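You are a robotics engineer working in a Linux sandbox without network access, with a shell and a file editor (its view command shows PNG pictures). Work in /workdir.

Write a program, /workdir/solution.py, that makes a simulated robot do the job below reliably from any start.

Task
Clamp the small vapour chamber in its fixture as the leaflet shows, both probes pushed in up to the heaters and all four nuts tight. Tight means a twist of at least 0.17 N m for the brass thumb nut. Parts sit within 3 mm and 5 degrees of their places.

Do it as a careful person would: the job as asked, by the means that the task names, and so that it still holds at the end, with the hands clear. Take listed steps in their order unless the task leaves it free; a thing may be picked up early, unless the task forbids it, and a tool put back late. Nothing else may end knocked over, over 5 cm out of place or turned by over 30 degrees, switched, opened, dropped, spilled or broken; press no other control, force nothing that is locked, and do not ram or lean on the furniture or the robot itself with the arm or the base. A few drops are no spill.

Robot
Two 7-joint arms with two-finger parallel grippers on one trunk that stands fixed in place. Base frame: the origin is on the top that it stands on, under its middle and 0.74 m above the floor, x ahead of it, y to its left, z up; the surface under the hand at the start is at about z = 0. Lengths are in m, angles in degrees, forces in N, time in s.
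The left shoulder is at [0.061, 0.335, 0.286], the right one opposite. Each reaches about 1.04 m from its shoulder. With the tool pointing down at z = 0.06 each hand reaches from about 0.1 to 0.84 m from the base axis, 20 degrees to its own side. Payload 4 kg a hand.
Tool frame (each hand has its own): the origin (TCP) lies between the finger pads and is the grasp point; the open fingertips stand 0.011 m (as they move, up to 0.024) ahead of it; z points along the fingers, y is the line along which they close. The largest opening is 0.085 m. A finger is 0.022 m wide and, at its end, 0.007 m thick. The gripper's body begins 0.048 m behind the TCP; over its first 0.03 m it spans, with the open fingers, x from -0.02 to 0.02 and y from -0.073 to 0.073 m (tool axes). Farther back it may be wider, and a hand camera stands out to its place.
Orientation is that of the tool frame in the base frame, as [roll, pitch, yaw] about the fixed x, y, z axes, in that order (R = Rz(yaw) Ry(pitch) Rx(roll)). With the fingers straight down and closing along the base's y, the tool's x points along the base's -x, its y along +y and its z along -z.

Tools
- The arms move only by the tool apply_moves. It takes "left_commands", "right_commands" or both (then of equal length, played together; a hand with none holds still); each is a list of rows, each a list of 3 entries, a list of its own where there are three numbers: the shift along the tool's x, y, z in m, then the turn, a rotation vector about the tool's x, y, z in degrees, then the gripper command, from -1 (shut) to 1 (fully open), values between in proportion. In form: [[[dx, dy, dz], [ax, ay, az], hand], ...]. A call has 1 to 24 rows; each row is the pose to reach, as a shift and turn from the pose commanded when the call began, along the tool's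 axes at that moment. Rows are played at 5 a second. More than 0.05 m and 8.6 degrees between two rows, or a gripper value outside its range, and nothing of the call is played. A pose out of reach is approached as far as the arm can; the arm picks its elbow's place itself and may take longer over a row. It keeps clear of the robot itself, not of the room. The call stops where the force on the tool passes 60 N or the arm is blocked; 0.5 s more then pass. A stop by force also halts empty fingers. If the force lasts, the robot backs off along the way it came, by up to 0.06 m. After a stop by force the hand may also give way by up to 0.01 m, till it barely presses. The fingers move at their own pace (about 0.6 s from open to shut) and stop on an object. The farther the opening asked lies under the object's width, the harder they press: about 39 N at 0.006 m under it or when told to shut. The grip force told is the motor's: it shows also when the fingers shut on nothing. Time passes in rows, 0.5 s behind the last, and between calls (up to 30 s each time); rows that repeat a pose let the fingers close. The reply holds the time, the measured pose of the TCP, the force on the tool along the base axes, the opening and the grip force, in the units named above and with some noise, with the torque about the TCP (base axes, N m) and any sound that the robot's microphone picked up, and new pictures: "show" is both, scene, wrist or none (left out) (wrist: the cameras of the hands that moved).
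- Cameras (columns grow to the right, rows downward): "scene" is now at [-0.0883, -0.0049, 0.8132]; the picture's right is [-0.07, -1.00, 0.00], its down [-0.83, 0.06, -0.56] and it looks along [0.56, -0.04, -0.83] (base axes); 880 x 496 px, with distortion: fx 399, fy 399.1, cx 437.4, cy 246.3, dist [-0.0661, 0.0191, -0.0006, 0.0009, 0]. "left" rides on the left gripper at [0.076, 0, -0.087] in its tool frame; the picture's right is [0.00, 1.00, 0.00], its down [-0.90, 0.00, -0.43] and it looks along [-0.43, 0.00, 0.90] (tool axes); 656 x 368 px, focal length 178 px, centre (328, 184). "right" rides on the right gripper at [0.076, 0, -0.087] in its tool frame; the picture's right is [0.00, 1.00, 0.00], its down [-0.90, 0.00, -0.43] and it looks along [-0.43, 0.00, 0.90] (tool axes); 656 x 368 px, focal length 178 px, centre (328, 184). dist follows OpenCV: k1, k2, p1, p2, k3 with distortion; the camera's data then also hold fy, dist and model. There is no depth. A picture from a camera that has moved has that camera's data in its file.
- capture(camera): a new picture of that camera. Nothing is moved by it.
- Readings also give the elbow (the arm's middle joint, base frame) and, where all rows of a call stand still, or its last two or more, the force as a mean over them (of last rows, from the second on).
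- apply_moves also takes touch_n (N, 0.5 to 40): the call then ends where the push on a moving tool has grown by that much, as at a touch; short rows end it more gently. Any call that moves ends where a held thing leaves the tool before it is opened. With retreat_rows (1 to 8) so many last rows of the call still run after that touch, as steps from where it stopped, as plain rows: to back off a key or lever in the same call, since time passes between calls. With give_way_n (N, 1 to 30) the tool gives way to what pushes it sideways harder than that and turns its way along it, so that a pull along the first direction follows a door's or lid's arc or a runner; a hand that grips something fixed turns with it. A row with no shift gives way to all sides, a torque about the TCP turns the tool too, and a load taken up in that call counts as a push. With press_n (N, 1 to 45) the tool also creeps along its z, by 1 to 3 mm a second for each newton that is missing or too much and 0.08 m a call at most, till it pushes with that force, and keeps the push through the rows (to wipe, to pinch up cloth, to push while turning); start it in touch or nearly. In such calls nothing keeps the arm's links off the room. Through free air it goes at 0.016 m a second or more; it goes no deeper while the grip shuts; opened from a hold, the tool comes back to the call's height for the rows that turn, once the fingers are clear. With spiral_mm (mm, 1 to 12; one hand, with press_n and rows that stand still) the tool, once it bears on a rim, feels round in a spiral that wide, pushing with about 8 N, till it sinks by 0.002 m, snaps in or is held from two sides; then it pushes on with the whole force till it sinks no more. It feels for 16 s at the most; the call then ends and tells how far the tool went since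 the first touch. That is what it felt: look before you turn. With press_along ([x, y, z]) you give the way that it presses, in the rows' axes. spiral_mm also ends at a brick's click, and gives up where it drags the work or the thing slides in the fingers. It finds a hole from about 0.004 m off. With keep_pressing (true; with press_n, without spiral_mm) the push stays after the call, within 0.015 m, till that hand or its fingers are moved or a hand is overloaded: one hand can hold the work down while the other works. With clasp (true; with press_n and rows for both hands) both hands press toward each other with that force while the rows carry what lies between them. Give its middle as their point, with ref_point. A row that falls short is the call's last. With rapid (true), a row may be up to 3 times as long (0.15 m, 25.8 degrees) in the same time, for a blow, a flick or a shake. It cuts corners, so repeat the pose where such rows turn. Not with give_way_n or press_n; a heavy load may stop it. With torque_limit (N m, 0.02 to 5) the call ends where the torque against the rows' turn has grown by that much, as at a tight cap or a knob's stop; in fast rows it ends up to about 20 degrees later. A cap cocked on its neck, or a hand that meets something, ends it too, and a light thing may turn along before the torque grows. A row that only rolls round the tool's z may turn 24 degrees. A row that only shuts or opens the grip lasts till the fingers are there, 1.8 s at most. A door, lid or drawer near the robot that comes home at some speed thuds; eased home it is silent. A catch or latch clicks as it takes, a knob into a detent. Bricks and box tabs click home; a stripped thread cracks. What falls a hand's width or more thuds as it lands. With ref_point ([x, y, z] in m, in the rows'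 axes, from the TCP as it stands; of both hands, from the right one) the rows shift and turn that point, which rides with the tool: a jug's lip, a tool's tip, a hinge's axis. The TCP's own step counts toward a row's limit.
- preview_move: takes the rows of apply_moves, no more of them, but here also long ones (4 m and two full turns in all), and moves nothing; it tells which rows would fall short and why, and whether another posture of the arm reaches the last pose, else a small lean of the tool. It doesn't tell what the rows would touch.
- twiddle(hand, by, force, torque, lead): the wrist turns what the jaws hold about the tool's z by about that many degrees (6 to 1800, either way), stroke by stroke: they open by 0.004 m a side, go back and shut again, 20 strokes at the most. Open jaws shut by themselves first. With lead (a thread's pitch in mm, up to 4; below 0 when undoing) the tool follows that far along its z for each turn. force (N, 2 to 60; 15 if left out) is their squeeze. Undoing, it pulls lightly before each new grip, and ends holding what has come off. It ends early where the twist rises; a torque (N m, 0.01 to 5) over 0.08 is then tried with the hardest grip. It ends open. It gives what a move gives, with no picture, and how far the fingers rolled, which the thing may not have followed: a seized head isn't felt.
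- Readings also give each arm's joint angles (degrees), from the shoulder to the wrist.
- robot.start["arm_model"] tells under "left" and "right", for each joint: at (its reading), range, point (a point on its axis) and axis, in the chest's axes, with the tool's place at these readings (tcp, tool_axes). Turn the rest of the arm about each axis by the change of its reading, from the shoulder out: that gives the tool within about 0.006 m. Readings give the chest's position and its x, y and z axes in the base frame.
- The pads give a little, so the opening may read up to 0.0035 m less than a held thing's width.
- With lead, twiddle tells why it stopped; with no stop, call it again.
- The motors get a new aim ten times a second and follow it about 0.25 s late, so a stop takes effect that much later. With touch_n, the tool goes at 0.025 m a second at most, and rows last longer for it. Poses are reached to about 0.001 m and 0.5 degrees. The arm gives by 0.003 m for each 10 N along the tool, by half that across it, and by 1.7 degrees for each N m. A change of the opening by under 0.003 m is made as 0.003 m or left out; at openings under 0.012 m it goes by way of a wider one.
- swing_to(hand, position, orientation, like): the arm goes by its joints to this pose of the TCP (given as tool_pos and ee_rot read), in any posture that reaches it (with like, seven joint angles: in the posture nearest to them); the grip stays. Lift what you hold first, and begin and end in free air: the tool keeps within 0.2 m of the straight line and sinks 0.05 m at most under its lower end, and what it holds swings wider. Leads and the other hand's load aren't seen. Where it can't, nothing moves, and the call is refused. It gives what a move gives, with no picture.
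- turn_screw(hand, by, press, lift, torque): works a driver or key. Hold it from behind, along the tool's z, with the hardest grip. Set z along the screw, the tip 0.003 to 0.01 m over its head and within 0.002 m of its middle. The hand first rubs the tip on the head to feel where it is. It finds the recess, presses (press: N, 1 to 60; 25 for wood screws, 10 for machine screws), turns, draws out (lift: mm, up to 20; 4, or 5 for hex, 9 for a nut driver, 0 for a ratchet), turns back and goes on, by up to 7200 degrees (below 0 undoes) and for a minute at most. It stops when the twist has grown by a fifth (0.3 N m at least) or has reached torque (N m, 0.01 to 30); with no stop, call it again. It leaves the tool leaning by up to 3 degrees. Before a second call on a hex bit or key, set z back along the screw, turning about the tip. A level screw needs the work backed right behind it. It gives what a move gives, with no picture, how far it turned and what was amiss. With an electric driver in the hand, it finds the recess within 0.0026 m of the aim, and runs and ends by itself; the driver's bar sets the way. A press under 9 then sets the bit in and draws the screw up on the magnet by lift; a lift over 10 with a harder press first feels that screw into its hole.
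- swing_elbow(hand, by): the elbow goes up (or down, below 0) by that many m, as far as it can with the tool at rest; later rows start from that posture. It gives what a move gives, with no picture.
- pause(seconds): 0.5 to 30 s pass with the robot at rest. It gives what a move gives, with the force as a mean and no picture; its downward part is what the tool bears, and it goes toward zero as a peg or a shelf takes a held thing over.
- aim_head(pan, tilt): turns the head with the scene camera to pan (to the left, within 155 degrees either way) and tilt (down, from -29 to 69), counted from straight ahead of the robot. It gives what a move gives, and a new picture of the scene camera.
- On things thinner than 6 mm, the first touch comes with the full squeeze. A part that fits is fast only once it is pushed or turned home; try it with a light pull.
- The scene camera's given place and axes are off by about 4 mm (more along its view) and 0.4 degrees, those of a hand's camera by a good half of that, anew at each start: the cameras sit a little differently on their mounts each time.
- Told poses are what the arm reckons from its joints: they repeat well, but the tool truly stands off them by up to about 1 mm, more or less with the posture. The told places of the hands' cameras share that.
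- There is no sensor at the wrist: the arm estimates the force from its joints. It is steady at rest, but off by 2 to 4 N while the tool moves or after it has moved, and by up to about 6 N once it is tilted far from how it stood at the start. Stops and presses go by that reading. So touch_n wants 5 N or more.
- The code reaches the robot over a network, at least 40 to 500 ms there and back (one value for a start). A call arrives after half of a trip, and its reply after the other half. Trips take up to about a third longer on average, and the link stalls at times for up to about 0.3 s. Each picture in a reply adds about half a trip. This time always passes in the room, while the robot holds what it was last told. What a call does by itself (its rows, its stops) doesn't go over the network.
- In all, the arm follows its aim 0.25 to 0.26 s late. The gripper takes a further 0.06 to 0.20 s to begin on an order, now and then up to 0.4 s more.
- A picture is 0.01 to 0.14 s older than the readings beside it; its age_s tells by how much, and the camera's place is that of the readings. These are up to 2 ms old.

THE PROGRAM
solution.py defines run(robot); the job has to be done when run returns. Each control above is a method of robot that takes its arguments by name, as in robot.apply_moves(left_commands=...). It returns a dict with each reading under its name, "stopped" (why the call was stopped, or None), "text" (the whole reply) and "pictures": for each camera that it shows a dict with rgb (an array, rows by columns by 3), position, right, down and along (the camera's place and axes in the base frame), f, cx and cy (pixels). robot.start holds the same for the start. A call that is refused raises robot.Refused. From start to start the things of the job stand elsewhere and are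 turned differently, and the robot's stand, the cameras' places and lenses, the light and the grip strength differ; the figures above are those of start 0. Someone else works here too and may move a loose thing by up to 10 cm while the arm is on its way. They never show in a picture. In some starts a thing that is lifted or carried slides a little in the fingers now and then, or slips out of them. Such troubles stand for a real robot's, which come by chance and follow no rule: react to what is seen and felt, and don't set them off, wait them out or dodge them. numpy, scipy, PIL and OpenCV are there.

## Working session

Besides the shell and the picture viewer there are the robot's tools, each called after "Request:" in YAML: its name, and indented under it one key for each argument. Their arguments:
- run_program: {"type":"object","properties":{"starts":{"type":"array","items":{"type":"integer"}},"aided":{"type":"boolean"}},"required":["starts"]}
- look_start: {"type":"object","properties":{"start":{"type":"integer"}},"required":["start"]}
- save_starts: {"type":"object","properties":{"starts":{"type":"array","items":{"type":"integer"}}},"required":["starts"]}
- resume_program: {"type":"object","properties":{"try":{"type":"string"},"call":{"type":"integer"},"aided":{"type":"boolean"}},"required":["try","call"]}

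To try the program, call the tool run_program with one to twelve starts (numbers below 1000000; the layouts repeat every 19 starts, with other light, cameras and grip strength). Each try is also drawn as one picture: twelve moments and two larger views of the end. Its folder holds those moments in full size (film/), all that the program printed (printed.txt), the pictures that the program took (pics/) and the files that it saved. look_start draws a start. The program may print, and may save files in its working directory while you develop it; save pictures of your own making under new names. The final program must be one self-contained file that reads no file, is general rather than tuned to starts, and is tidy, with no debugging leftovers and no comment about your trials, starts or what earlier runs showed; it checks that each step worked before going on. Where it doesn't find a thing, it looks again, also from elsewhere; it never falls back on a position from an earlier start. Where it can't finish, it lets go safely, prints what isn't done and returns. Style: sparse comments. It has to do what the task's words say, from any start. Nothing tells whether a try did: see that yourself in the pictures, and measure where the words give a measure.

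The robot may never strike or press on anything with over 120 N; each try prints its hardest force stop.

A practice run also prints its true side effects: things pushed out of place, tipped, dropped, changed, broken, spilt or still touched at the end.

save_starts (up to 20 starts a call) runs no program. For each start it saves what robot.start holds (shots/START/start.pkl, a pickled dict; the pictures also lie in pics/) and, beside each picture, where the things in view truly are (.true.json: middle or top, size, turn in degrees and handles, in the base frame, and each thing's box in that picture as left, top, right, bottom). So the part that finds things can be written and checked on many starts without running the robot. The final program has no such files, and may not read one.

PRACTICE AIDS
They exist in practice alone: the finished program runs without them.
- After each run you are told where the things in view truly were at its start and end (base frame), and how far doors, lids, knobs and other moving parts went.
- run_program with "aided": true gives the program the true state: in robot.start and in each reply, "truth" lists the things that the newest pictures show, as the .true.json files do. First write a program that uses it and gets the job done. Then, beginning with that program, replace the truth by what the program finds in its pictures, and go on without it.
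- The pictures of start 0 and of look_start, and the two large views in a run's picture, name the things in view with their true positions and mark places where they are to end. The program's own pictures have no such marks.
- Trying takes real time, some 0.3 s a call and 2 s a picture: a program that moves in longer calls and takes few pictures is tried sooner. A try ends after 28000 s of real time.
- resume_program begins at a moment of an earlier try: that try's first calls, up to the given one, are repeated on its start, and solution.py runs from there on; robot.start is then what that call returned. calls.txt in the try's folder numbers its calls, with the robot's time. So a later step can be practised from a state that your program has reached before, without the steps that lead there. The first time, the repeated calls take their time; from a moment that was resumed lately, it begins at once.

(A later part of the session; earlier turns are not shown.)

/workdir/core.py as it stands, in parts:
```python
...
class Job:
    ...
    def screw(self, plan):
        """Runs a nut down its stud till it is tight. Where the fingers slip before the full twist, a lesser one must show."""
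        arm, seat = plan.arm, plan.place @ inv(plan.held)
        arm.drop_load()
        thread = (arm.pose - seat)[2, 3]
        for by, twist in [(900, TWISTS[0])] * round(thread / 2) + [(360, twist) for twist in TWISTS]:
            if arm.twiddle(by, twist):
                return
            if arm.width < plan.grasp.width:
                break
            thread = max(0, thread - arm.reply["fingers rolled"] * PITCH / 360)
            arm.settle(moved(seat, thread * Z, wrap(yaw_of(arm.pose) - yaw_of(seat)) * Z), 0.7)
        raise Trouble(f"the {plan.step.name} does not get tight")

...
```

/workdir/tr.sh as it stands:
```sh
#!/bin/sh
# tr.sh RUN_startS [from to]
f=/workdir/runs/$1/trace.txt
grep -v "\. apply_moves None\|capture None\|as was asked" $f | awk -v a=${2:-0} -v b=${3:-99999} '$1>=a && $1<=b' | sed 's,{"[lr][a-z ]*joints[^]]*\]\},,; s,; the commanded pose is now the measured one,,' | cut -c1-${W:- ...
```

Request:
run_program:
  starts: [700,701,702,703,704,705,706,707,708,709,710,711]

```text
start 700: the program ran to its end; ended at 1702 s after 542 calls; force stops 0; side effects: none; picture: runs/043_start700/film.png
truly, at the start (base frame, m): heater cradle middle [0.187, 0.034, 0.009], turned 102.0 degrees; copper heater middle [0.259, 0.315, 0.012], turned -100.0 degrees; thermocouple probe middle [0.351, -0.198, 0.008], turned 175.0 degrees; copper heater middle [0.325, 0.235, 0.012], turned 79.0 degrees; thermocouple probe middle [0.193, -0.207, 0.008], turned 160.0 degrees; small vapour chamber middle [0.447, 0.193, 0.002], turned -112.0 degrees; flanged heat sink middle [0.526, 0.387, 0.016], turned 84.0 degrees; spacer sleeve middle [0.468, -0.171, 0.013], turned -18.0 degrees; spacer sleeve middle [0.483, 0.111, 0.013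], turned -55.0 degrees; spacer sleeve middle [0.381, -0.343, 0.013], turned -87.0 degrees; spacer sleeve middle [0.313, -0.427, 0.013], turned -168.0 degrees; brass thumb nut middle [0.404, -0.128, 0.009], turned 151.0 degrees; brass thumb nut middle [0.472, -0.025, 0.009], turned -94.0 degrees; brass thumb nut middle [0.286, -0.34, 0.009], turned 151.0 degrees; brass thumb nut middle [0.378, -0.292, 0.009], turned 148.0 degrees; test stack leaflet middle [0.614, 0.01, 0.133], turned -90.0 degrees
truly, at the end (base frame, m): heater cradle middle [0.37, 0.01, 0.021], turned 90.0 degrees; thermocouple probe middle [0.321, 0.03, 0.02], turned -90.0 degrees; thermocouple probe middle [0.321, -0.009, 0.02], turned -90.0 degrees; flanged heat sink middle [0.37, 0.01, 0.061], turned 90.0 degrees; spacer sleeve middle [0.398, -0.051, 0.066], turned -3.0 degrees; spacer sleeve middle [0.342, 0.073, 0.066], turned -69.0 degrees; spacer sleeve middle [0.397, 0.072, 0.066], turned -68.0 degrees; spacer sleeve middle [0.342, -0.051, 0.066], turned -154.0 degrees; brass thumb nut middle [0.398, -0.052, 0.088], turned 155.0 degrees; brass thumb nut middle [0.342, 0.072, 0.088], turned -91.0 degrees; brass thumb nut middle [0.342, -0.052, 0.088], turned 152.0 degrees; brass thumb nut middle [0.398, 0.072, 0.088], turned 179.0 degrees
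The stack is built and clamped.

start 701: the program ran to its end; ended at 2007 s after 578 calls; force stops 0; side effects: none; picture: runs/043_start701/film.png
truly, at the start (base frame, m): heater cradle middle [0.133, -0.054, 0.009], turned 81.0 degrees; copper heater middle [0.254, 0.059, 0.012], turned 42.0 degrees; thermocouple probe middle [0.304, -0.225, 0.008], turned -91.0 degrees; copper heater middle [0.248, 0.004, 0.012], turned -25.0 degrees; thermocouple probe middle [0.365, -0.52, 0.008], turned -66.0 degrees; small vapour chamber middle [0.439, 0.075, 0.002], turned -116.0 degrees; flanged heat sink middle [0.541, 0.293, 0.016], turned -135.0 degrees; spacer sleeve middle [0.437, -0.319, 0.013], turned -27.0 degrees; spacer sleeve middle [0.459, -0.41, 0.013], turned -167.0 degrees; spacer sleeve middle [0.355, -0.355, 0.013], turned -8.0 degrees; spacer sleeve middle [0.256, -0.36, 0.013], turned 180.0 degrees; brass thumb nut middle [0.452, -0.081, 0.009], turned -160.0 degrees; brass thumb nut middle [0.234, -0.137, 0.009], turned -139.0 degrees; brass thumb nut middle [0.226, -0.29, 0.009], turned -19.0 degrees; brass thumb nut middle [0.403, -0.242, 0.009], turned -48.0 degrees; test stack leaflet middle [0.605, -0.065, 0.133], turned -89.0 degrees
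truly, at the end (base frame, m): heater cradle middle [0.371, -0.089, 0.021], turned 90.0 degrees; thermocouple probe middle [0.321, -0.069, 0.02], turned -91.0 degrees; thermocouple probe middle [0.321, -0.109, 0.02], turned -90.0 degrees; flanged heat sink middle [0.37, -0.09, 0.061], turned 90.0 degrees; spacer sleeve middle [0.342, -0.028, 0.066], turned 19.0 degrees; spacer sleeve middle [0.342, -0.152, 0.066], turned -115.0 degrees; spacer sleeve middle [0.398, -0.151, 0.066], turned 22.0 degrees; spacer sleeve middle [0.398, -0.028, 0.066], turned -90.0 degrees; brass thumb nut middle [0.342, -0.028, 0.088], turned -177.0 degrees; brass thumb nut middle [0.398, -0.028, 0.088], turned -157.0 degrees; brass thumb nut middle [0.342, -0.152, 0.088], turned 10.0 degrees; brass thumb nut middle [0.398, -0.152, 0.088], turned -57.0 degrees
The stack is built and clamped.

start 702: the program ran to its end; ended at 1713 s after 598 calls; force stops 0; side effects: none; picture: runs/043_start702/film.png
truly, at the start (base frame, m): heater cradle middle [0.214, 0.047, 0.009], turned -6.0 degrees; copper heater middle [0.469, 0.188, 0.012], turned 62.0 degrees; thermocouple probe middle [0.536, -0.33, 0.008], turned -109.0 degrees; copper heater middle [0.464, 0.046, 0.012], turned 79.0 degrees; thermocouple probe middle [0.456, -0.155, 0.008], turned 131.0 degrees; small vapour chamber middle [0.394, 0.139, 0.015], turned -103.0 degrees; flanged heat sink middle [0.392, 0.296, 0.016], turned 177.0 degrees; spacer sleeve middle [0.477, -0.07, 0.013], turned -140.0 degrees; spacer sleeve middle [0.365, -0.357, 0.013], turned 92.0 degrees; spacer sleeve middle [0.274, -0.234, 0.013], turned 37.0 degrees; spacer sleeve middle [0.246, -0.32, 0.013], turned -50.0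 degrees; brass thumb nut middle [0.359, -0.503, 0.009], turned -156.0 degrees; brass thumb nut middle [0.211, -0.254, 0.009], turned -42.0 degrees; brass thumb nut middle [0.319, -0.556, 0.009], turned 119.0 degrees; brass thumb nut middle [0.171, -0.398, 0.009], turned 6.0 degrees; test stack leaflet middle [0.609, -0.052, 0.133], turned -89.0 degrees
truly, at the end (base frame, m): heater cradle middle [0.37, -0.09, 0.021], turned -90.0 degrees; thermocouple probe middle [0.321, -0.11, 0.02], turned -90.0 degrees; thermocouple probe middle [0.321, -0.069, 0.02], turned -90.0 degrees; flanged heat sink middle [0.371, -0.09, 0.061], turned 90.0 degrees; spacer sleeve middle [0.342, -0.028, 0.066], turned -141.0 degrees; spacer sleeve middle [0.342, -0.151, 0.066], turned 121.0 degrees; spacer sleeve middle [0.398, -0.152, 0.066], turned 52.0 degrees; spacer sleeve middle [0.398, -0.028, 0.066], turned -45.0 degrees; brass thumb nut middle [0.398, -0.028, 0.088], turned -117.0 degrees; brass thumb nut middle [0.342, -0.028, 0.088], turned -32.0 degrees; brass thumb nut middle [0.342, -0.152, 0.088], turned 173.0 degrees; brass thumb nut middle [0.398, -0.152, 0.088], turned -30.0 degrees
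The stack is built and clamped.

start 703: the program ran to its end; ended at 2284 s after 916 calls; force stops 0; side effects: none; picture: runs/043_start703/film.png
truly, at the start (base frame, m): heater cradle middle [0.624, 0.157, 0.009], turned -161.0 degrees; copper heater middle [0.693, -0.185, 0.012], turned 174.0 degrees; thermocouple probe middle [0.349, 0.038, 0.008], turned 49.0 degrees; copper heater middle [0.925, -0.048, 0.012], turned 72.0 degrees; thermocouple probe middle [0.192, -0.032, 0.008], turned -65.0 degrees; small vapour chamber middle [0.683, 0.009, 0.002], turned -152.0 degrees; flanged heat sink middle [0.788, -0.274, 0.016], turned -72.0 degrees; spacer sleeve middle [0.214, 0.123, 0.013], turned -36.0 degrees; spacer sleeve middle [0.211, 0.048, 0.013], turned -14.0 degrees; spacer sleeve middle [0.521, 0.115, 0.013], turned -80.0 degrees; spacer sleeve middle [0.395, 0.148, 0.013], turned -21.0 degrees; brass thumb nut middle [0.162, -0.209, 0.009], turned 17.0 degrees; brass thumb nut middle [0.146, -0.107, 0.009], turned 130.0 degrees; brass thumb nut middle [0.231, -0.131, 0.009], turned -53.0 degrees; brass thumb nut middle [0.291, -0.108, 0.009], turned -14.0 degrees; test stack leaflet middle [0.42, -0.272, 0.133], turned 180.0 degrees
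truly, at the end (base frame, m): thermocouple probe middle [0.531, -0.021, 0.02], turned 180.0 degrees; thermocouple probe middle [0.491, -0.021, 0.02], turned 180.0 degrees; flanged heat sink middle [0.511, -0.07, 0.061], turned 0.0 degrees; spacer sleeve middle [0.448, -0.042, 0.066], turned -66.0 degrees; spacer sleeve middle [0.572, -0.098, 0.066], turned -67.0 degrees; spacer sleeve middle [0.572, -0.042, 0.066], turned 179.0 degrees; spacer sleeve middle [0.448, -0.098, 0.066], turned -70.0 degrees; brass thumb nut middle [0.448, -0.042, 0.088], turned -17.0 degrees; brass thumb nut middle [0.572, -0.098, 0.088], turned 120.0 degrees; brass thumb nut middle [0.448, -0.098, 0.088], turned -83.0 degrees; brass thumb nut middle [0.572, -0.042, 0.088], turned -47.0 degrees; wiring chart middle [0.51, -0.561, 0.133], turned 0.0 degrees; test stack leaflet middle [0.42, -0.272, 0.133], turned 180.0 degrees
Trying again: the fingers closed to 6 mm on the heater.
Trying again: the part has slipped out of the fingers.
The stack is built and clamped.

start 704: the program ran to its end; ended at 1593 s after 637 calls; force stops 0; side effects: none; picture: runs/043_start704/film.png
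truly, at the start (base frame, m): heater cradle middle [0.729, 0.073, 0.009], turned 151.0 degrees; copper heater middle [0.552, 0.145, 0.012], turned 167.0 degrees; thermocouple probe middle [0.103, -0.103, 0.008], turned 53.0 degrees; copper heater middle [0.594, 0.097, 0.012], turned 172.0 degrees; thermocouple probe middle [0.338, 0.168, 0.008], turned -141.0 degrees; small vapour chamber middle [0.744, -0.017, 0.002], turned 170.0 degrees; flanged heat sink middle [0.866, -0.177, 0.016], turned -165.0 degrees; spacer sleeve middle [0.425, 0.151, 0.013], turned -55.0 degrees; spacer sleeve middle [0.18, -0.262, 0.013], turned 103.0 degrees; spacer sleeve middle [0.465, 0.079, 0.013], turned -25.0 degrees; spacer sleeve middle [0.388, -0.139, 0.013], turned 25.0 degrees; brass thumb nut middle [0.175, -0.191, 0.009], turned -107.0 degrees; brass thumb nut middle [0.524, -0.175, 0.009], turned -121.0 degrees; brass thumb nut middle [0.219, -0.073, 0.009], turned 109.0 degrees; brass thumb nut middle [0.342, -0.159, 0.009], turned -80.0 degrees; test stack leaflet middle [0.522, -0.317, 0.133], turned -180.0 degrees
truly, at the end (base frame, m): thermocouple probe middle [0.49, -0.021, 0.02], turned 180.0 degrees; thermocouple probe middle [0.53, -0.021, 0.02], turned -180.0 degrees; flanged heat sink middle [0.511, -0.071, 0.061], turned -180.0 degrees; spacer sleeve middle [0.572, -0.098, 0.066], turned -84.0 degrees; spacer sleeve middle [0.447, -0.042, 0.066], turned 87.0 degrees; spacer sleeve middle [0.572, -0.042, 0.066], turned -24.0 degrees; spacer sleeve middle [0.448, -0.098, 0.066], turned 24.0 degrees; brass thumb nut middle [0.448, -0.042, 0.088], turned -96.0 degrees; brass thumb nut middle [0.572, -0.042, 0.088], turned -139.0 degrees; brass thumb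 nut middle [0.572, -0.098, 0.088], turned 58.0 degrees; brass thumb nut middle [0.448, -0.098, 0.088], turned -99.0 degrees; wiring chart middle [0.51, -0.561, 0.133], turned 0.0 degrees; test stack leaflet middle [0.522, -0.317, 0.133], turned -180.0 degrees
The stack is built and clamped.

start 705: the program ran to its end; ended at 2261 s after 879 calls; force stops 0; side effects: none; picture: runs/043_start705/film.png
truly, at the start (base frame, m): heater cradle middle [0.241, 0.247, 0.009], turned 53.0 degrees; copper heater middle [0.26, 0.403, 0.012], turned 146.0 degrees; thermocouple probe middle [0.33, -0.477, 0.008], turned -168.0 degrees; copper heater middle [0.391, 0.32, 0.012], turned 98.0 degrees; thermocouple probe middle [0.422, -0.263, 0.008], turned -156.0 degrees; small vapour chamber middle [0.431, 0.208, 0.002], turned -83.0 degrees; flanged heat sink middle [0.567, 0.413, 0.016], turned -71.0 degrees; spacer sleeve middle [0.258, -0.276, 0.013], turned 167.0 degrees; spacer sleeve middle [0.179, -0.325, 0.013], turned 114.0 degrees; spacer sleeve middle [0.226, -0.186, 0.013], turned -122.0 degrees; spacer sleeve middle [0.254, -0.328, 0.013], turned -73.0 degrees; brass thumb nut middle [0.45, -0.041, 0.009], turned -136.0 degrees; brass thumb nut middle [0.467, -0.172, 0.009], turned -126.0 degrees; brass thumb nut middle [0.229, -0.06, 0.009], turned -28.0 degrees; brass thumb nut middle [0.312, -0.26, 0.009], turned 155.0 degrees; test stack leaflet middle [0.601, 0.04, 0.133], turned -89.0 degrees
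truly, at the end (base frame, m): heater cradle middle [0.37, 0.011, 0.021], turned 90.0 degrees; thermocouple probe middle [0.321, -0.01, 0.02], turned -90.0 degrees; thermocouple probe middle [0.321, 0.031, 0.02], turned -90.0 degrees; flanged heat sink middle [0.371, 0.009, 0.061], turned -90.0 degrees; spacer sleeve middle [0.399, -0.052, 0.066], turned -149.0 degrees; spacer sleeve middle [0.398, 0.072, 0.066], turned 174.0 degrees; spacer sleeve middle [0.342, 0.072, 0.066], turned -92.0 degrees; spacer sleeve middle [0.342, -0.052, 0.066], turned -41.0 degrees; brass thumb nut middle [0.398, -0.052, 0.088], turned -152.0 degrees; brass thumb nut middle [0.398, 0.072, 0.088], turned -116.0 degrees; brass thumb nut middle [0.342, 0.072, 0.088], turned -31.0 degrees; brass thumb nut middle [0.342, -0.052, 0.088], turned 166.0 degrees
Trying again: the part has slipped out of the fingers.
The probe 2 is not found in its seat.
The probe 1 is not found in its seat.
Trying again: the part has slipped out of the fingers.
The stack is built and clamped.

start 706: the program ran to its end; ended at 1851 s after 581 calls; force stops 0; side effects: none; picture: runs/043_start706/film.png
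truly, at the start (base frame, m): heater cradle middle [0.186, 0.18, 0.009], turned -50.0 degrees; copper heater middle [0.122, -0.022, 0.012], turned 2.0 degrees; thermocouple probe middle [0.453, -0.544, 0.008], turned 60.0 degrees; copper heater middle [0.379, -0.027, 0.012], turned -151.0 degrees; thermocouple probe middle [0.152, -0.185, 0.008], turned 145.0 degrees; small vapour chamber middle [0.245, 0.062, 0.002], turned -106.0 degrees; flanged heat sink middle [0.489, 0.205, 0.016], turned -109.0 degrees; spacer sleeve middle [0.413, 0.025, 0.013], turned -52.0 degrees; spacer sleeve middle [0.419, -0.092, 0.013], turned -89.0 degrees; spacer sleeve middle [0.411, -0.344, 0.013], turned 152.0 degrees; spacer sleeve middle [0.305, -0.382, 0.013], turned 22.0 degrees; brass thumb nut middle [0.186, -0.266, 0.009], turned 117.0 degrees; brass thumb nut middle [0.276, -0.291, 0.009], turned 169.0 degrees; brass thumb nut middle [0.227, -0.426, 0.009], turned -40.0 degrees; brass thumb nut middle [0.262, -0.352, 0.009], turned -74.0 degrees; test stack leaflet middle [0.564, -0.131, 0.133], turned -89.0 degrees
truly, at the end (base frame, m): heater cradle middle [0.321, -0.14, 0.021], turned -90.0 degrees; thermocouple probe middle [0.271, -0.161, 0.02], turned -90.0 degrees; thermocouple probe middle [0.271, -0.121, 0.02], turned -90.0 degrees; flanged heat sink middle [0.32, -0.14, 0.061], turned -90.0 degrees; spacer sleeve middle [0.348, -0.078, 0.066], turned -52.0 degrees; spacer sleeve middle [0.292, -0.078, 0.066], turned -118.0 degrees; spacer sleeve middle [0.348, -0.201, 0.066], turned -178.0 degrees; spacer sleeve middle [0.292, -0.202, 0.066], turned 111.0 degrees; brass thumb nut middle [0.292, -0.078, 0.088], turned 130.0 degrees; brass thumb nut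 middle [0.348, -0.202, 0.088], turned 172.0 degrees; brass thumb nut middle [0.292, -0.202, 0.088], turned -24.0 degrees; brass thumb nut middle [0.348, -0.078, 0.088], turned -75.0 degrees
The stack is built and clamped.

start 707: the program ran to its end; ended at 2101 s after 857 calls; force stops 0; side effects: none; picture: runs/043_start707/film.png
truly, at the start (base frame, m): heater cradle middle [0.238, 0.166, 0.009], turned 37.0 degrees; copper heater middle [0.477, 0.159, 0.012], turned 47.0 degrees; thermocouple probe middle [0.219, -0.154, 0.008], turned 140.0 degrees; copper heater middle [0.341, 0.469, 0.012], turned 96.0 degrees; thermocouple probe middle [0.203, -0.297, 0.008], turned 22.0 degrees; small vapour chamber middle [0.382, 0.215, 0.014], turned -97.0 degrees; flanged heat sink middle [0.556, 0.328, 0.016], turned 11.0 degrees; spacer sleeve middle [0.45, -0.194, 0.013], turned 88.0 degrees; spacer sleeve middle [0.45, -0.234, 0.013], turned 2.0 degrees; spacer sleeve middle [0.223, -0.027, 0.013], turned -63.0 degrees; spacer sleeve middle [0.416, -0.45, 0.013], turned -101.0 degrees; brass thumb nut middle [0.478, -0.075, 0.009], turned 35.0 degrees; brass thumb nut middle [0.368, -0.338, 0.009], turned 159.0 degrees; brass thumb nut middle [0.391, -0.187, 0.009], turned -57.0 degrees; brass thumb nut middle [0.33, -0.243, 0.009], turned 58.0 degrees; test stack leaflet middle [0.612, -0.005, 0.133], turned -91.0 degrees
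truly, at the end (base frame, m): heater cradle middle [0.37, 0.01, 0.021], turned 90.0 degrees; thermocouple probe middle [0.321, 0.03, 0.02], turned -90.0 degrees; thermocouple probe middle [0.321, -0.01, 0.02], turned -90.0 degrees; flanged heat sink middle [0.37, 0.01, 0.061], turned -90.0 degrees; spacer sleeve middle [0.398, -0.051, 0.066], turned 109.0 degrees; spacer sleeve middle [0.398, 0.072, 0.066], turned 30.0 degrees; spacer sleeve middle [0.342, 0.072, 0.066], turned -23.0 degrees; spacer sleeve middle [0.342, -0.051, 0.066], turned -99.0 degrees; brass thumb nut middle [0.342, 0.072, 0.088], turned 17.0 degrees; brass thumb nut middle [0.342, -0.052, 0.088], turned -171.0 degrees; brass thumb nut middle [0.398, -0.052, 0.088], turned -55.0 degrees; brass thumb nut middle [0.398, 0.072, 0.088], turned 70.0 degrees
Trying again: the fingers closed to 0 mm on the heater.
Trying otherwise: the left arm finds no way.
Trying again: the part has slipped out of the fingers.
Trying again: the part has slipped out of the fingers.
Trying again: the sleeve 4 does not go in.
The stack is built and clamped.

start 708: the program ran to its end; ended at 1804 s after 578 calls; force stops 0; side effects: none; picture: runs/043_start708/film.png
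truly, at the start (base frame, m): heater cradle middle [0.13, -0.027, 0.009], turned -60.0 degrees; copper heater middle [0.418, 0.216, 0.012], turned -102.0 degrees; thermocouple probe middle [0.199, 0.116, 0.008], turned 89.0 degrees; copper heater middle [0.086, 0.091, 0.012], turned 107.0 degrees; thermocouple probe middle [0.422, -0.053, 0.008], turned -26.0 degrees; small vapour chamber middle [0.419, 0.107, 0.002], turned -91.0 degrees; flanged heat sink middle [0.248, 0.339, 0.016], turned -135.0 degrees; spacer sleeve middle [0.351, -0.263, 0.013], turned -99.0 degrees; spacer sleeve middle [0.168, -0.375, 0.013], turned -10.0 degrees; spacer sleeve middle [0.319, -0.37, 0.013], turned -52.0 degrees; spacer sleeve middle [0.44, -0.423, 0.013], turned 117.0 degrees; brass thumb nut middle [0.152, -0.297, 0.009], turned 88.0 degrees; brass thumb nut middle [0.493, -0.433, 0.009], turned -121.0 degrees; brass thumb nut middle [0.179, -0.197, 0.009], turned 0.0 degrees; brass thumb nut middle [0.229, -0.358, 0.009], turned -4.0 degrees; test stack leaflet middle [0.568, -0.054, 0.133], turned -88.0 degrees
truly, at the end (base frame, m): heater cradle middle [0.32, -0.09, 0.021], turned -90.0 degrees; thermocouple probe middle [0.271, -0.11, 0.02], turned -90.0 degrees; thermocouple probe middle [0.271, -0.07, 0.02], turned -90.0 degrees; flanged heat sink middle [0.321, -0.09, 0.061], turned -90.0 degrees; spacer sleeve middle [0.292, -0.029, 0.066], turned -55.0 degrees; spacer sleeve middle [0.348, -0.027, 0.066], turned 35.0 degrees; spacer sleeve middle [0.348, -0.151, 0.066], turned -7.0 degrees; spacer sleeve middle [0.292, -0.152, 0.066], turned -168.0 degrees; brass thumb nut middle [0.348, -0.028, 0.088], turned 87.0 degrees; brass thumb nut middle [0.292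, -0.152, 0.088], turned -89.0 degrees; brass thumb nut middle [0.292, -0.028, 0.088], turned -1.0 degrees; brass thumb nut middle [0.348, -0.152, 0.088], turned -1.0 degrees
The stack is built and clamped.

start 709: the program ran to its end; ended at 1661 s after 544 calls; force stops 0; side effects: none; picture: runs/043_start709/film.png
truly, at the start (base frame, m): heater cradle middle [0.202, 0.136, 0.009], turned -125.0 degrees; copper heater middle [0.272, 0.401, 0.012], turned 112.0 degrees; thermocouple probe middle [0.317, -0.159, 0.008], turned 170.0 degrees; copper heater middle [0.308, 0.255, 0.012], turned -153.0 degrees; thermocouple probe middle [0.4, -0.153, 0.008], turned 15.0 degrees; small vapour chamber middle [0.451, 0.174, 0.002], turned -90.0 degrees; flanged heat sink middle [0.428, 0.361, 0.016], turned -16.0 degrees; spacer sleeve middle [0.303, -0.299, 0.013], turned -100.0 degrees; spacer sleeve middle [0.328, 0.154, 0.013], turned 135.0 degrees; spacer sleeve middle [0.213, -0.179, 0.013], turned 161.0 degrees; spacer sleeve middle [0.436, 0.013, 0.013], turned 40.0 degrees; brass thumb nut middle [0.361, -0.366, 0.009], turned 100.0 degrees; brass thumb nut middle [0.456, 0.071, 0.009], turned -77.0 degrees; brass thumb nut middle [0.496, -0.318, 0.009], turned -21.0 degrees; brass thumb nut middle [0.206, -0.127, 0.009], turned -5.0 degrees; test stack leaflet middle [0.61, 0.022, 0.133], turned -92.0 degrees
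truly, at the end (base frame, m): heater cradle middle [0.37, 0.01, 0.021], turned -90.0 degrees; thermocouple probe middle [0.321, 0.03, 0.02], turned -90.0 degrees; thermocouple probe middle [0.321, -0.011, 0.02], turned -90.0 degrees; flanged heat sink middle [0.371, 0.009, 0.061], turned -90.0 degrees; spacer sleeve middle [0.342, -0.052, 0.066], turned -84.0 degrees; spacer sleeve middle [0.342, 0.072, 0.066], turned 134.0 degrees; spacer sleeve middle [0.398, 0.072, 0.066], turned 159.0 degrees; spacer sleeve middle [0.398, -0.052, 0.066], turned -5.0 degrees; brass thumb nut middle [0.342, -0.052, 0.088], turned 131.0 degrees; brass thumb nut middle [0.342, 0.072, 0.088], turned -94.0 degrees; brass thumb nut middle [0.398, 0.072, 0.088], turned 10.0 degrees; brass thumb nut middle [0.398, -0.052, 0.088], turned 11.0 degrees
The stack is built and clamped.

start 710: the program ran to its end; ended at 2799 s after 629 calls; force stops 0; side effects: none; picture: runs/043_start710/film.png
truly, at the start (base frame, m): heater cradle middle [0.108, -0.031, 0.009], turned -18.0 degrees; copper heater middle [0.321, 0.311, 0.012], turned -11.0 degrees; thermocouple probe middle [0.399, -0.212, 0.008], turned -178.0 degrees; copper heater middle [0.199, 0.156, 0.012], turned -77.0 degrees; thermocouple probe middle [0.365, -0.402, 0.008], turned -109.0 degrees; small vapour chamber middle [0.411, 0.098, 0.002], turned -70.0 degrees; flanged heat sink middle [0.406, 0.279, 0.016], turned -92.0 degrees; spacer sleeve middle [0.223, -0.45, 0.013], turned 81.0 degrees; spacer sleeve middle [0.379, -0.459, 0.013], turned -78.0 degrees; spacer sleeve middle [0.148, -0.224, 0.013], turned 107.0 degrees; spacer sleeve middle [0.334, -0.502, 0.013], turned -20.0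 degrees; brass thumb nut middle [0.544, -0.417, 0.009], turned 123.0 degrees; brass thumb nut middle [0.419, -0.084, 0.009], turned -11.0 degrees; brass thumb nut middle [0.186, -0.169, 0.009], turned 158.0 degrees; brass thumb nut middle [0.362, -0.302, 0.009], turned -92.0 degrees; test stack leaflet middle [0.569, -0.114, 0.133], turned -90.0 degrees
truly, at the end (base frame, m): thermocouple probe middle [0.271, -0.069, 0.02], turned -90.0 degrees; thermocouple probe middle [0.271, -0.109, 0.02], turned -90.0 degrees; flanged heat sink middle [0.32, -0.091, 0.061], turned -90.0 degrees; spacer sleeve middle [0.348, -0.028, 0.066], turned -159.0 degrees; spacer sleeve middle [0.348, -0.152, 0.066], turned -22.0 degrees; spacer sleeve middle [0.292, -0.028, 0.066], turned 144.0 degrees; spacer sleeve middle [0.292, -0.152, 0.066], turned 56.0 degrees; brass thumb nut middle [0.292, -0.152, 0.088], turned 151.0 degrees; brass thumb nut middle [0.292, -0.028, 0.088], turned -9.0 degrees; brass thumb nut middle [0.348, -0.028, 0.088], turned 139.0 degrees; brass thumb nut middle [0.348, -0.152, 0.088], turned -78.0 degrees
The stack is built and clamped.

start 711: the program ran to its end; ended at 2020 s after 579 calls; force stops 0; side effects: none; picture: runs/043_start711/film.png
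truly, at the start (base frame, m): heater cradle middle [0.193, 0.173, 0.009], turned -132.0 degrees; copper heater middle [0.292, 0.168, 0.012], turned 96.0 degrees; thermocouple probe middle [0.308, -0.168, 0.008], turned 67.0 degrees; copper heater middle [0.308, 0.291, 0.012], turned -113.0 degrees; thermocouple probe middle [0.086, -0.063, 0.008], turned 37.0 degrees; small vapour chamber middle [0.442, 0.186, 0.002], turned -72.0 degrees; flanged heat sink middle [0.484, 0.364, 0.016], turned 170.0 degrees; spacer sleeve middle [0.1, -0.233, 0.013], turned 9.0 degrees; spacer sleeve middle [0.101, -0.14, 0.013], turned 98.0 degrees; spacer sleeve middle [0.152, -0.074, 0.013], turned -96.0 degrees; spacer sleeve middle [0.453, -0.022, 0.013], turned 93.0 degrees; brass thumb nut middle [0.495, -0.283, 0.009], turned -52.0 degrees; brass thumb nut middle [0.296, -0.249, 0.009], turned 89.0 degrees; brass thumb nut middle [0.392, -0.257, 0.009], turned -112.0 degrees; brass thumb nut middle [0.473, -0.167, 0.009], turned 37.0 degrees; test stack leaflet middle [0.621, 0.027, 0.133], turned -89.0 degrees
truly, at the end (base frame, m): heater cradle middle [0.37, 0.01, 0.021], turned -90.0 degrees; thermocouple probe middle [0.321, -0.01, 0.02], turned -90.0 degrees; thermocouple probe middle [0.321, 0.029, 0.02], turned -89.0 degrees; flanged heat sink middle [0.37, 0.01, 0.061], turned 90.0 degrees; spacer sleeve middle [0.342, -0.052, 0.066], turned 54.0 degrees; spacer sleeve middle [0.398, 0.072, 0.066], turned 160.0 degrees; spacer sleeve middle [0.398, -0.052, 0.066], turned -66.0 degrees; spacer sleeve middle [0.342, 0.072, 0.066], turned 49.0 degrees; brass thumb nut middle [0.342, -0.052, 0.088], turned -20.0 degrees; brass thumb nut middle [0.398, 0.072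, 0.088], turned 103.0 degrees; brass thumb nut middle [0.398, -0.052, 0.088], turned -89.0 degrees; brass thumb nut middle [0.342, 0.072, 0.088], turned 51.0 degrees
The stack is built and clamped.
```

```bash
cd /workdir; grep -n "PRINT\|TROUBLE\|audit\|sits\|study\|press " runs/043_start705/trace.txt | cut -c1-170 | head -60; echo; grep "twiddle\|insert nut" runs/043_start710/trace.txt | sed 's/the twist at the wrist rose to the torque asked for/TORQUE/; s/fingers rolled/r/' | cut -c1-130 | head -70
```

```text
11:  87  162.0 press heater 1 True ('l', np.float64(-0.4), [0.4, 0.3, 0.7]) is_home
28: 187  332.7 TROUBLE in go the part has slipped out of the fingers
29: 187  332.7 PRINT Trying again: the part has slipped out of the fingers.
30: 199  346.2 study chamber [369.5  10.9 103.9] F[-38.   7.  35.]t31 s0.55 TRUTH  cpu4
35: 231  407.6 study chamber [197.5  99.8   2.2] F[-167.   85.    2.]t0 s0.88 TRUTH  cpu4
37: 242  425.6 sits probe 2 False 
38: 242  425.6 sits probe 1 False 
39: 248  436.2 press heater 2 True ('r', np.float64(-1.2), [-1.2, 1.5, 1.9]) audit
40: 254  446.0 press heater 1 True ('r', np.float64(-1.1), [0.5, 1.9, 1.2]) audit
41: 254  446.0 PRINT The probe 2 is not found in its seat.
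42: 263  454.7 study probe [295.9  -8.5  21.5] F[-52. -20.  20.]t2 s0.71 TRUTH  
43: 263  454.7 PRINT The probe 1 is not found in its seat.
44: 272  469.6 study probe [296.1  31.5  21.5] F[-52. -19.  20.]t1 s0.76 TRUTH  cpu3
45: 272  469.6 audit  -> None cpu14
52: 291  507.4 TROUBLE in go the left arm finds no way
55: 306  539.3 study probe [-55.2 543.5   8. ] F[-428.  569.   30.]t0 s0.13 TRUTH  cpu7
68: 359  651.1 study probe [266.9  27.9   8. ] F[-63.  15.  20.]t0 s0.72 TRUTH  
72: 385  699.3 study probe [258.  161.8   9.2] F[-88. 149.   8.]t0 s0.81 TRUTH  
74: 400  724.7 press heater 2 True ('r', np.float64(-1.1), [1.4, 1.6, 0.2]) audit
75: 406  734.6 press heater 1 True ('r', np.float64(-1.2), [-2.0, 1.1, 2.7]) audit
76: 406  734.6 audit  -> None 
80: 417  752.4 TROUBLE in go the part has slipped out of the fingers
81: 417  752.4 PRINT Trying again: the part has slipped out of the fingers.
82: 429  765.7 study probe [238.3  89.7  34. ] F[-137.  114.    8.]t0 s0.88 TRUTH  
83: 444  790.7 press heater 2 True ('r', np.float64(-1.1), [-1.0, -1.5, 2.9]) audit
84: 450  800.7 press heater 1 True ('r', np.float64(-1.0), [-1.3, 0.1, 0.4]) audit
85: 450  800.7 audit  -> None 
89: 476  839.3 study probe [258.  161.8   9.2] F[-88. 150.   8.]t0 s0.82 TRUTH  
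189: 853 2215.9 audit  -> None 
190: 859 2227.2 press nut 1 True ('r', np.float64(-0.9), [-0.5, 0.0, -0.1]) work
191: 865 2236.8 press nut 2 True ('r', np.float64(-0.9), [-1.7, -1.2, 1.1]) work
192: 871 2246.4 press nut 3 True ('r', np.float64(-0.9), [0.0, -2.0, -0.6]) work
193: 877 2256.1 press nut 4 True ('r', np.float64(-0.9), [-1.4, -0.3, 0.8]) work
194: 877 2256.1 PRINT The stack is built and clamped.

 344  646.1 insert nut 1 [-0.1 -0.6  6.2  0.3 -0.1 -0. ] 
 345  708.8   . twiddle None {'r': 900.0, 'strokes': 6} [0.292, -0.0279, 0.1131] [0.2, 0.2, -1.2] [-0.2, -0.09, 0.09] 0.0374
 347  774.3   . twiddle None {'r': 890.0, 'strokes': 6} [0.2917, -0.028, 0.1098] [1.0, 0.6, -1.9] [-0.09, 0.19, -0.1] 0.0374
 349  862.5   . twiddle None {'r': 609.0, 'strokes': 9} [0.2914, -0.028, 0.1116] [2.6, 0.6, -0.8] [-0.19, 0.38, 0.11] 0.0374
 351  909.8   . twiddle None {'r': 360.0, 'strokes': 6} [0.2915, -0.0281, 0.1107] [1.9, 0.4, 0.8] [-0.1, 0.37, 0.09] 0.0374
 353  936.1   . twiddle TORQUE {'r': 58.0, 'strokes': 4} [0.2918, -0.0279, 0.1095] [0.9, -1.4, 0.4] [0.14, 0.08, -0.12] 0.0367
 376  972.3 insert nut 2 [-1.   0.5  6.1  0.  -0.  -0. ] 
 377 1036.2   . twiddle None {'r': 900.0, 'strokes': 6} [0.3469, -0.1516, 0.1131] [1.3, 0.0, -0.9] [0.03, 0.23, -0.28] 0.0374
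 379 1096.9   . twiddle None {'r': 740.0, 'strokes': 5} [0.3476, -0.1518, 0.1117] [1.0, 1.1, 0.1] [0.01, 0.08, -0.04] 0.0374
 381 1168.8   . twiddle None {'r': 600.0, 'strokes': 7} [0.3469, -0.1513, 0.1094] [1.6, -0.1, -0.9] [-0.01, 0.09, -0.01] 0.0367
 384 1216.9   . twiddle None {'r': 360.0, 'strokes': 4} [0.3477, -0.152, 0.1117] [0.5, -1.0, 0.0] [0.22, 0.14, 0.03] 0.0378
 386 1267.5   . twiddle TORQUE {'r': 229.0, 'strokes': 7} [0.3474, -0.1516, 0.1107] [0.8, -0.1, 0.1] [-0.1, 0.09, -0.08] 0.0374
 407 1308.5 insert nut 3 [-0.2 -0.2  6.8 -0.   0.1  0. ] 
 408 1368.2   . twiddle None {'r': 800.0, 'strokes': 5} [0.3487, -0.0287, 0.1127] [-0.7, 0.1, 2.0] [-0.23, -0.03, 0.15] 0.0374
 410 1441.5   . twiddle None {'r': 900.0, 'strokes': 6} [0.3482, -0.0277, 0.1101] [-1.2, -2.0, 2.3] [0.04, -0.32, 0.06] 0.0374
 412 1525.4   . twiddle None {'r': 718.0, 'strokes': 8} [0.3481, -0.028, 0.1089] [0.0, -2.7, 1.0] [0.36, 0.01, 0.1] 0.0374
 415 1565.8   . twiddle None {'r': 360.0, 'strokes': 4} [0.3484, -0.0279, 0.1089] [-0.1, -1.4, 0.9] [-0.04, -0.09, 0.13] 0.0374
 417 1579.0   . twiddle TORQUE {'r': 1.0, 'strokes': 2} [0.3486, -0.0282, 0.1074] [1.3, -0.7, 1.6] [0.09, 0.1, 0.01] 0.0367
 444 1628.7 insert nut 4 [-0.6  0.9  6.1  0.2 -0.  -0.4] 
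 445 1692.1   . twiddle None {'r': 900.0, 'strokes': 6} [0.2918, -0.1519, 0.1135] [2.4, -0.5, -0.3] [-0.03, 0.46, 0.05] 0.0374
 447 1753.9   . twiddle None {'r': 750.0, 'strokes': 5} [0.2909, -0.1514, 0.1099] [2.3, -0.4, -0.6] [0.04, 0.4, 0.06] 0.0374
 449 1818.9   . twiddle None {'r': 557.0, 'strokes': 6} [0.2914, -0.152, 0.1093] [2.6, 0.0, 0.8] [-0.11, 0.3, -0.03] 0.0374
 451 1868.8   . twiddle None {'r': 360.0, 'strokes': 5} [0.2914, -0.1517, 0.1115] [3.3, 0.6, -1.1] [-0.26, 0.4, -0.08] 0.0374
 453 1903.6   . twiddle TORQUE {'r': 88.0, 'strokes': 4} [0.2917, -0.1518, 0.1107] [0.5, 0.5, 1.6] [-0.18, 0.12, -0.1] 0.0367
 466 1926.0 insert nut 1 [-0.2 -0.8  0.3 -0.   0.  -0. ] 
 467 1959.4   . twiddle None {'r': 360.0, 'strokes': 4} [0.2916, -0.0282, 0.11] [1.7, 1.6, 0.3] [-0.34, 0.15, -0.11] 0.0378
 469 2011.8   . twiddle TORQUE {'r': 209.0, 'strokes': 7} [0.2915, -0.0273, 0.1105] [1.1, 0.0, 0.4] [-0.04, 0.21, 0.06] 0.0374
 481 2029.8 insert nut 2 [-0.5  0.6  0.1  0.1 -0.1  0.1] 
 482 2071.8   . twiddle TORQUE {'r': 269.0, 'strokes': 5} [0.3471, -0.152, 0.1108] [1.5, 1.6, 0.0] [-0.36, 0.15, -0.01] 0.0367
 495 2089.2 insert nut 3 [-0.1  0.7 -0.1  0.1  0.1 -0.2] 
 496 2134.2   . twiddle None {'r': 360.0, 'strokes': 5} [0.3477, -0.0279, 0.11] [1.5, 0.1, 0.5] [0.07, 0.16, 0.05] 0.0378
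 498 2182.4   . twiddle None {'r': 360.0, 'strokes': 5} [0.3474, -0.0277, 0.1103] [0.9, -1.3, -0.8] [0.07, 0.22, 0.1] 0.0378
 501 2198.2   . twiddle TORQUE {'r': 21.0, 'strokes': 2} [0.3472, -0.0277, 0.1102] [1.1, 0.9, -0.8] [0.02, 0.12, -0.08] 0.0374
 513 2214.9 insert nut 4 [-0.6  0.8  0.1  0.1 -0.2 -0. ] 
 514 2245.7   . twiddle None {'r': 360.0, 'strokes': 3} [0.292, -0.152, 0.112] [1.7, 1.4, -0.9] [-0.33, 0.28, 0.09] 0.0378
 516 2300.2   . twiddle None {'r': 360.0, 'strokes': 6} [0.2913, -0.1521, 0.1115] [1.6, 0.2, 0.2] [-0.04, 0.15, -0.02] 0.0378
 518 2333.4   . twiddle TORQUE {'r': 67.0, 'strokes': 4} [0.2915, -0.1515, 0.1097] [2.1, 0.2, 0.3] [-0.13, 0.21, 0.01] 0.0374
 531 2356.4 insert nut 1 [-0.6 -0.8  0.1 -0.   0.2  0.3] 
 532 2371.9   . twiddle TORQUE {'r': 46.0, 'strokes': 2} [0.2911, -0.0279, 0.1099] [2.3, -0.6, 0.1] [0.17, 0.25, -0.07] 0.0374
 545 2393.4 insert nut 2 [-0.4  0.6 -0.2 -0.   0.2  0.3] 
 546 2420.1   . twiddle None {'r': 360.0, 'strokes': 3} [0.3472, -0.1519, 0.1109] [1.4, 0.8, 1.0] [0.02, 0.1, -0.06] 0.0374
 548 2482.1   . twiddle None {'r': 360.0, 'strokes': 7} [0.3467, -0.1526, 0.111] [1.7, 0.9, 1.0] [-0.13, 0.4, -0.24] 0.0374
 550 2509.8   . twiddle None {'r': 360.0, 'strokes': 3} [0.3475, -0.1516, 0.1108] [1.1, 1.2, -0.7] [-0.18, 0.04, -0.1] 0.0374
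 552 2532.0   . twiddle TORQUE {'r': 2.0, 'strokes': 2} [0.3478, -0.1518, 0.11] [1.2, -0.8, 0.4] [0.29, 0.16, -0.01] 0.0374
 564 2547.5 insert nut 3 [-0.3  0.8  0.3  0.1 -0.  -0.3] 
 565 2590.3   . twiddle None {'r': 360.0, 'strokes': 6} [0.3468, -0.0278, 0.1104] [2.6, -0.3, -0.3] [-0.06, 0.2, -0.06] 0.0374
 567 2637.8   . twiddle None {'r': 360.0, 'strokes': 6} [0.347, -0.0275, 0.1092] [1.8, 1.0, 0.0] [-0.14, 0.43, 0.02] 0.0374
 571 2669.3   . twiddle TORQUE {'r': 170.0, 'strokes': 4} [0.347, -0.0277, 0.1098] [2.3, -0.4, 0.5] [0.16, 0.31, 0.12] 0.0374
 583 2685.6 insert nut 4 [-0.7  0.8  0.   0.1  0.2 -0.1] 
 584 2716.5   . twiddle TORQUE {'r': 210.0, 'strokes': 4} [0.2917, -0.1517, 0.1113] [1.9, -0.3, 1.1] [0.16, 0.09, -0.03] 0.0374
```

```bash
cd /workdir && W=230 ./tr.sh 043_start705 175 500
```

```text
 175  310.7 set_down . 
 175  310.7 plan <L c4.9 chamber[288.2 191.6   3.4] y0 t0 s0.60 p1.0 w50 t0,0 chamber> 
 185  326.0 take w50.0 held [-0.3  0.  -0.2  0.   0.   0. ] j[ 40.  32.  12. 140. -38.  10.   8.] 
 187  332.7   . apply_moves stopped in row 20 (left hand): the held thing left the tool {} [0.3695, 0.0106, 0.1233] [-1.6, 1.1, -0.6] [-0.26, -0.26, 0.1] 0.0365
 187  332.7 TROUBLE in go the part has slipped out of the fingers
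 187  332.7 PRINT Trying again: the part has slipped out of the fingers.
 199  346.2 study chamber [369.5  10.9 103.9] F[-38.   7.  35.]t31 s0.55 TRUTH  cpu4
 199  346.2 plan <L c21.2 chamber[329.2  22.8  35. ] y-58 t31 s0.55 p1.0S w80 t14,45 via[197.5  99.8   2.2]y-45t0> 
 204  357.3 agrees True chamber[329.2  22.8  35. ] y-58 t31 s0.55 p1.0S 
 209  367.9 take w79.9 held [-0.  -0.2 -0.1  0.  -0.   0. ] j[ 28.  38. -14. 108.  -8.  39. 116.] 
 213  377.6 feel [ 3.5 -0.6 -4.6 -0.1  0.  -0.1] F[0.0, 1.2, -0.4] 
 231  407.6 study chamber [197.5  99.8   2.2] F[-167.   85.    2.]t0 s0.88 TRUTH  cpu4
 231  407.6 set_down . cpu8
 242  425.6 sits probe 2 False 
 242  425.6 sits probe 1 False 
 248  436.2 press heater 2 True ('r', np.float64(-1.2), [-1.2, 1.5, 1.9]) audit
 254  446.0 press heater 1 True ('r', np.float64(-1.1), [0.5, 1.9, 1.2]) audit
 254  446.0 PRINT The probe 2 is not found in its seat.
 263  454.7 study probe [295.9  -8.5  21.5] F[-52. -20.  20.]t2 s0.71 TRUTH  
 263  454.7 PRINT The probe 1 is not found in its seat.
 272  469.6 study probe [296.1  31.5  21.5] F[-52. -19.  20.]t1 s0.76 TRUTH  cpu3
 272  469.6 audit  -> None cpu14
 272  469.6 plan <R c3.4 probe[292.7  -7.9  20.4] y-0 t1 s0.76 p1.0S w16 t0,0 probe 2 ENTERED> 
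 280  487.9 take w15.9 held [ 0.8 -0.   0.3  0.   0.   0. ] j[ 58.  36.   5. 116.  -6.  29. -48.] 
 281  489.7 insert probe 2 [ 0.3 -0.6  0.2 -0.2  0.2  0.1] 
 285  495.1 plan NONE probe[-55.2 543.5   8. ] y-263 t0 s0.55 p2.2 
 291  507.4   . swing_to {'hand': 'left', 'position': [0.43, 0.56, 0.37], 'orientation': [180.0, 0.0, 30.000000000000018], 'like': [np.float64(-31.872702048077315), 20, 0, 95, 0, 65, np.float64(1.8727020480773149)]}
 291  507.4 straighten L -> True 
 291  507.4 TROUBLE in go the left arm finds no way
 297  521.2   . swing_to {'hand': 'left', 'position': [0.43, 0.56, 0.37], 'orientation': [180.0, 0.0, 30.000000000000018], 'like': [np.float64(-31.872702048077315), 20, 0, 95, 0, 65, np.float64(1.8727020480773149)]}
 297  521.2 straighten L -> True 
 306  539.3 study probe [-55.2 543.5   8. ] F[-428.  569.   30.]t0 s0.13 TRUTH  cpu7
 309  552.4 glance [-55.2 543.5   8. ] 280 -> None 
 315  565.4   . aim_head {'pan': 0, 'tilt': 60}
 316  568.2   . aim_head {'pan': -35, 'tilt': 62}
 317  571.3   . aim_head {'pan': 35, 'tilt': 62}
 318  574.2   . aim_head {'pan': 0, 'tilt': 45}
 322  583.4 glance [170.6 339.9  -0. ] -> None 
 328  595.7 glance [470.6 339.7  -0. ] -> None 
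 332  602.6 glance [ 170.2 -320.1   -0. ] -> None 
 340  617.5 glance [ 470.2 -320.3   -0. ] -> None 
 343  623.7 glance [170.4   9.9  -0. ] -> None 
 346  629.5 glance [470.4   9.7  -0. ] -> None 
 346  629.5 plan <R c14.1 probe[266.9  27.9   8. ] y10 t0 s0.83 p1.9 w16 t8,8 via[ 286.  -138.4    9.2]y-45t0> 
 359  651.1 study probe [266.9  27.9   8. ] F[-63.  15.  20.]t0 s0.72 TRUTH  
 359  651.1 plan <R c11.8 probe[281.9  23.2  21.2] y7 t0 s0.72 p1.0S w16 t0,0 via[258.  161.8   9.2]y-180t0> 
 369  674.5 take w15.9 held [0.5 0.  0.  0.  0.  0. ] j[ 64.  36.   8. 112.  -9.  33. -43.] 
 373  684.1 feel [ 0.6 -1.2 -6.6  0.   0.1 -0.2] F[-0.4, 0.7, 0.9] 
 385  699.3 study probe [258.  161.8   9.2] F[-88. 149.   8.]t0 s0.81 TRUTH  
 385  699.3 set_down . cpu6
 400  724.7 press heater 2 True ('r', np.float64(-1.1), [1.4, 1.6, 0.2]) audit
 406  734.6 press heater 1 True ('r', np.float64(-1.2), [-2.0, 1.1, 2.7]) audit
 406  734.6 audit  -> None 
 406  734.6 plan <R c6.5 probe[258.6 161.8   9.2] y1 t0 s0.92 p1.0S w16 t0,0 probe 1> 
 415  748.5 take w15.9 held [ 0.2 -0.  -0.   0.   0.   0. ] j[ 72.  48.   6.  88.  -7.  44. -62.] 
 417  752.4   . apply_moves stopped in row 8 (right hand): the held thing left the tool {} [0.2381, 0.0897, 0.0534] [0.0, 1.4, -0.8] [0.08, 0.08, -0.23] 0.0
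 417  752.4 TROUBLE in go the part has slipped out of the fingers
 417  752.4 PRINT Trying again: the part has slipped out of the fingers.
 429  765.7 study probe [238.3  89.7  34. ] F[-137.  114.    8.]t0 s0.88 TRUTH  
 444  790.7 press heater 2 True ('r', np.float64(-1.1), [-1.0, -1.5, 2.9]) audit
 450  800.7 press heater 1 True ('r', np.float64(-1.0), [-1.3, 0.1, 0.4]) audit
 450  800.7 audit  -> None 
 450  800.7 plan <R c8.8 probe[213.1 139.9   9.2] y-34 t0 s0.93 p1.2S w16 t0,0 via[258.  161.8   9.2]y-180t0> 
 460  816.1 take w15.9 held [0.6 0.  0.  0.  0.  0. ] j[ 81.  45.  14.  97. -16.  40. -91.] 
 464  824.1 feel [-0.  -0.3 -6.   0.2  0.   0.1] F[-1.2, -1.1, 0.9] 
 476  839.3 study probe [258.  161.8   9.2] F[-88. 150.   8.]t0 s0.82 TRUTH  
 476  839.3 set_down . cpu5
 476  839.3 plan <R c6.5 probe[256.7 161.3   9.2] y-1 t0 s0.88 p0.9S w16 t0,0 probe 1> 
 485  858.6 take w15.9 held [ 0.2 -0.   0.7  0.   0.   0. ] j[ 70.  48.   4.  88.  -5.  44. -67.] 
 490  867.8 insert probe 1 [ 1.2  0.2 -0.  -0.1  0.3  0.2] 
 494  872.4 plan <R c3.9 chamber[197.9 100.1   3.4] y-46 t0 s0.82 p1.0S w50 t0,0 chamber> 
```

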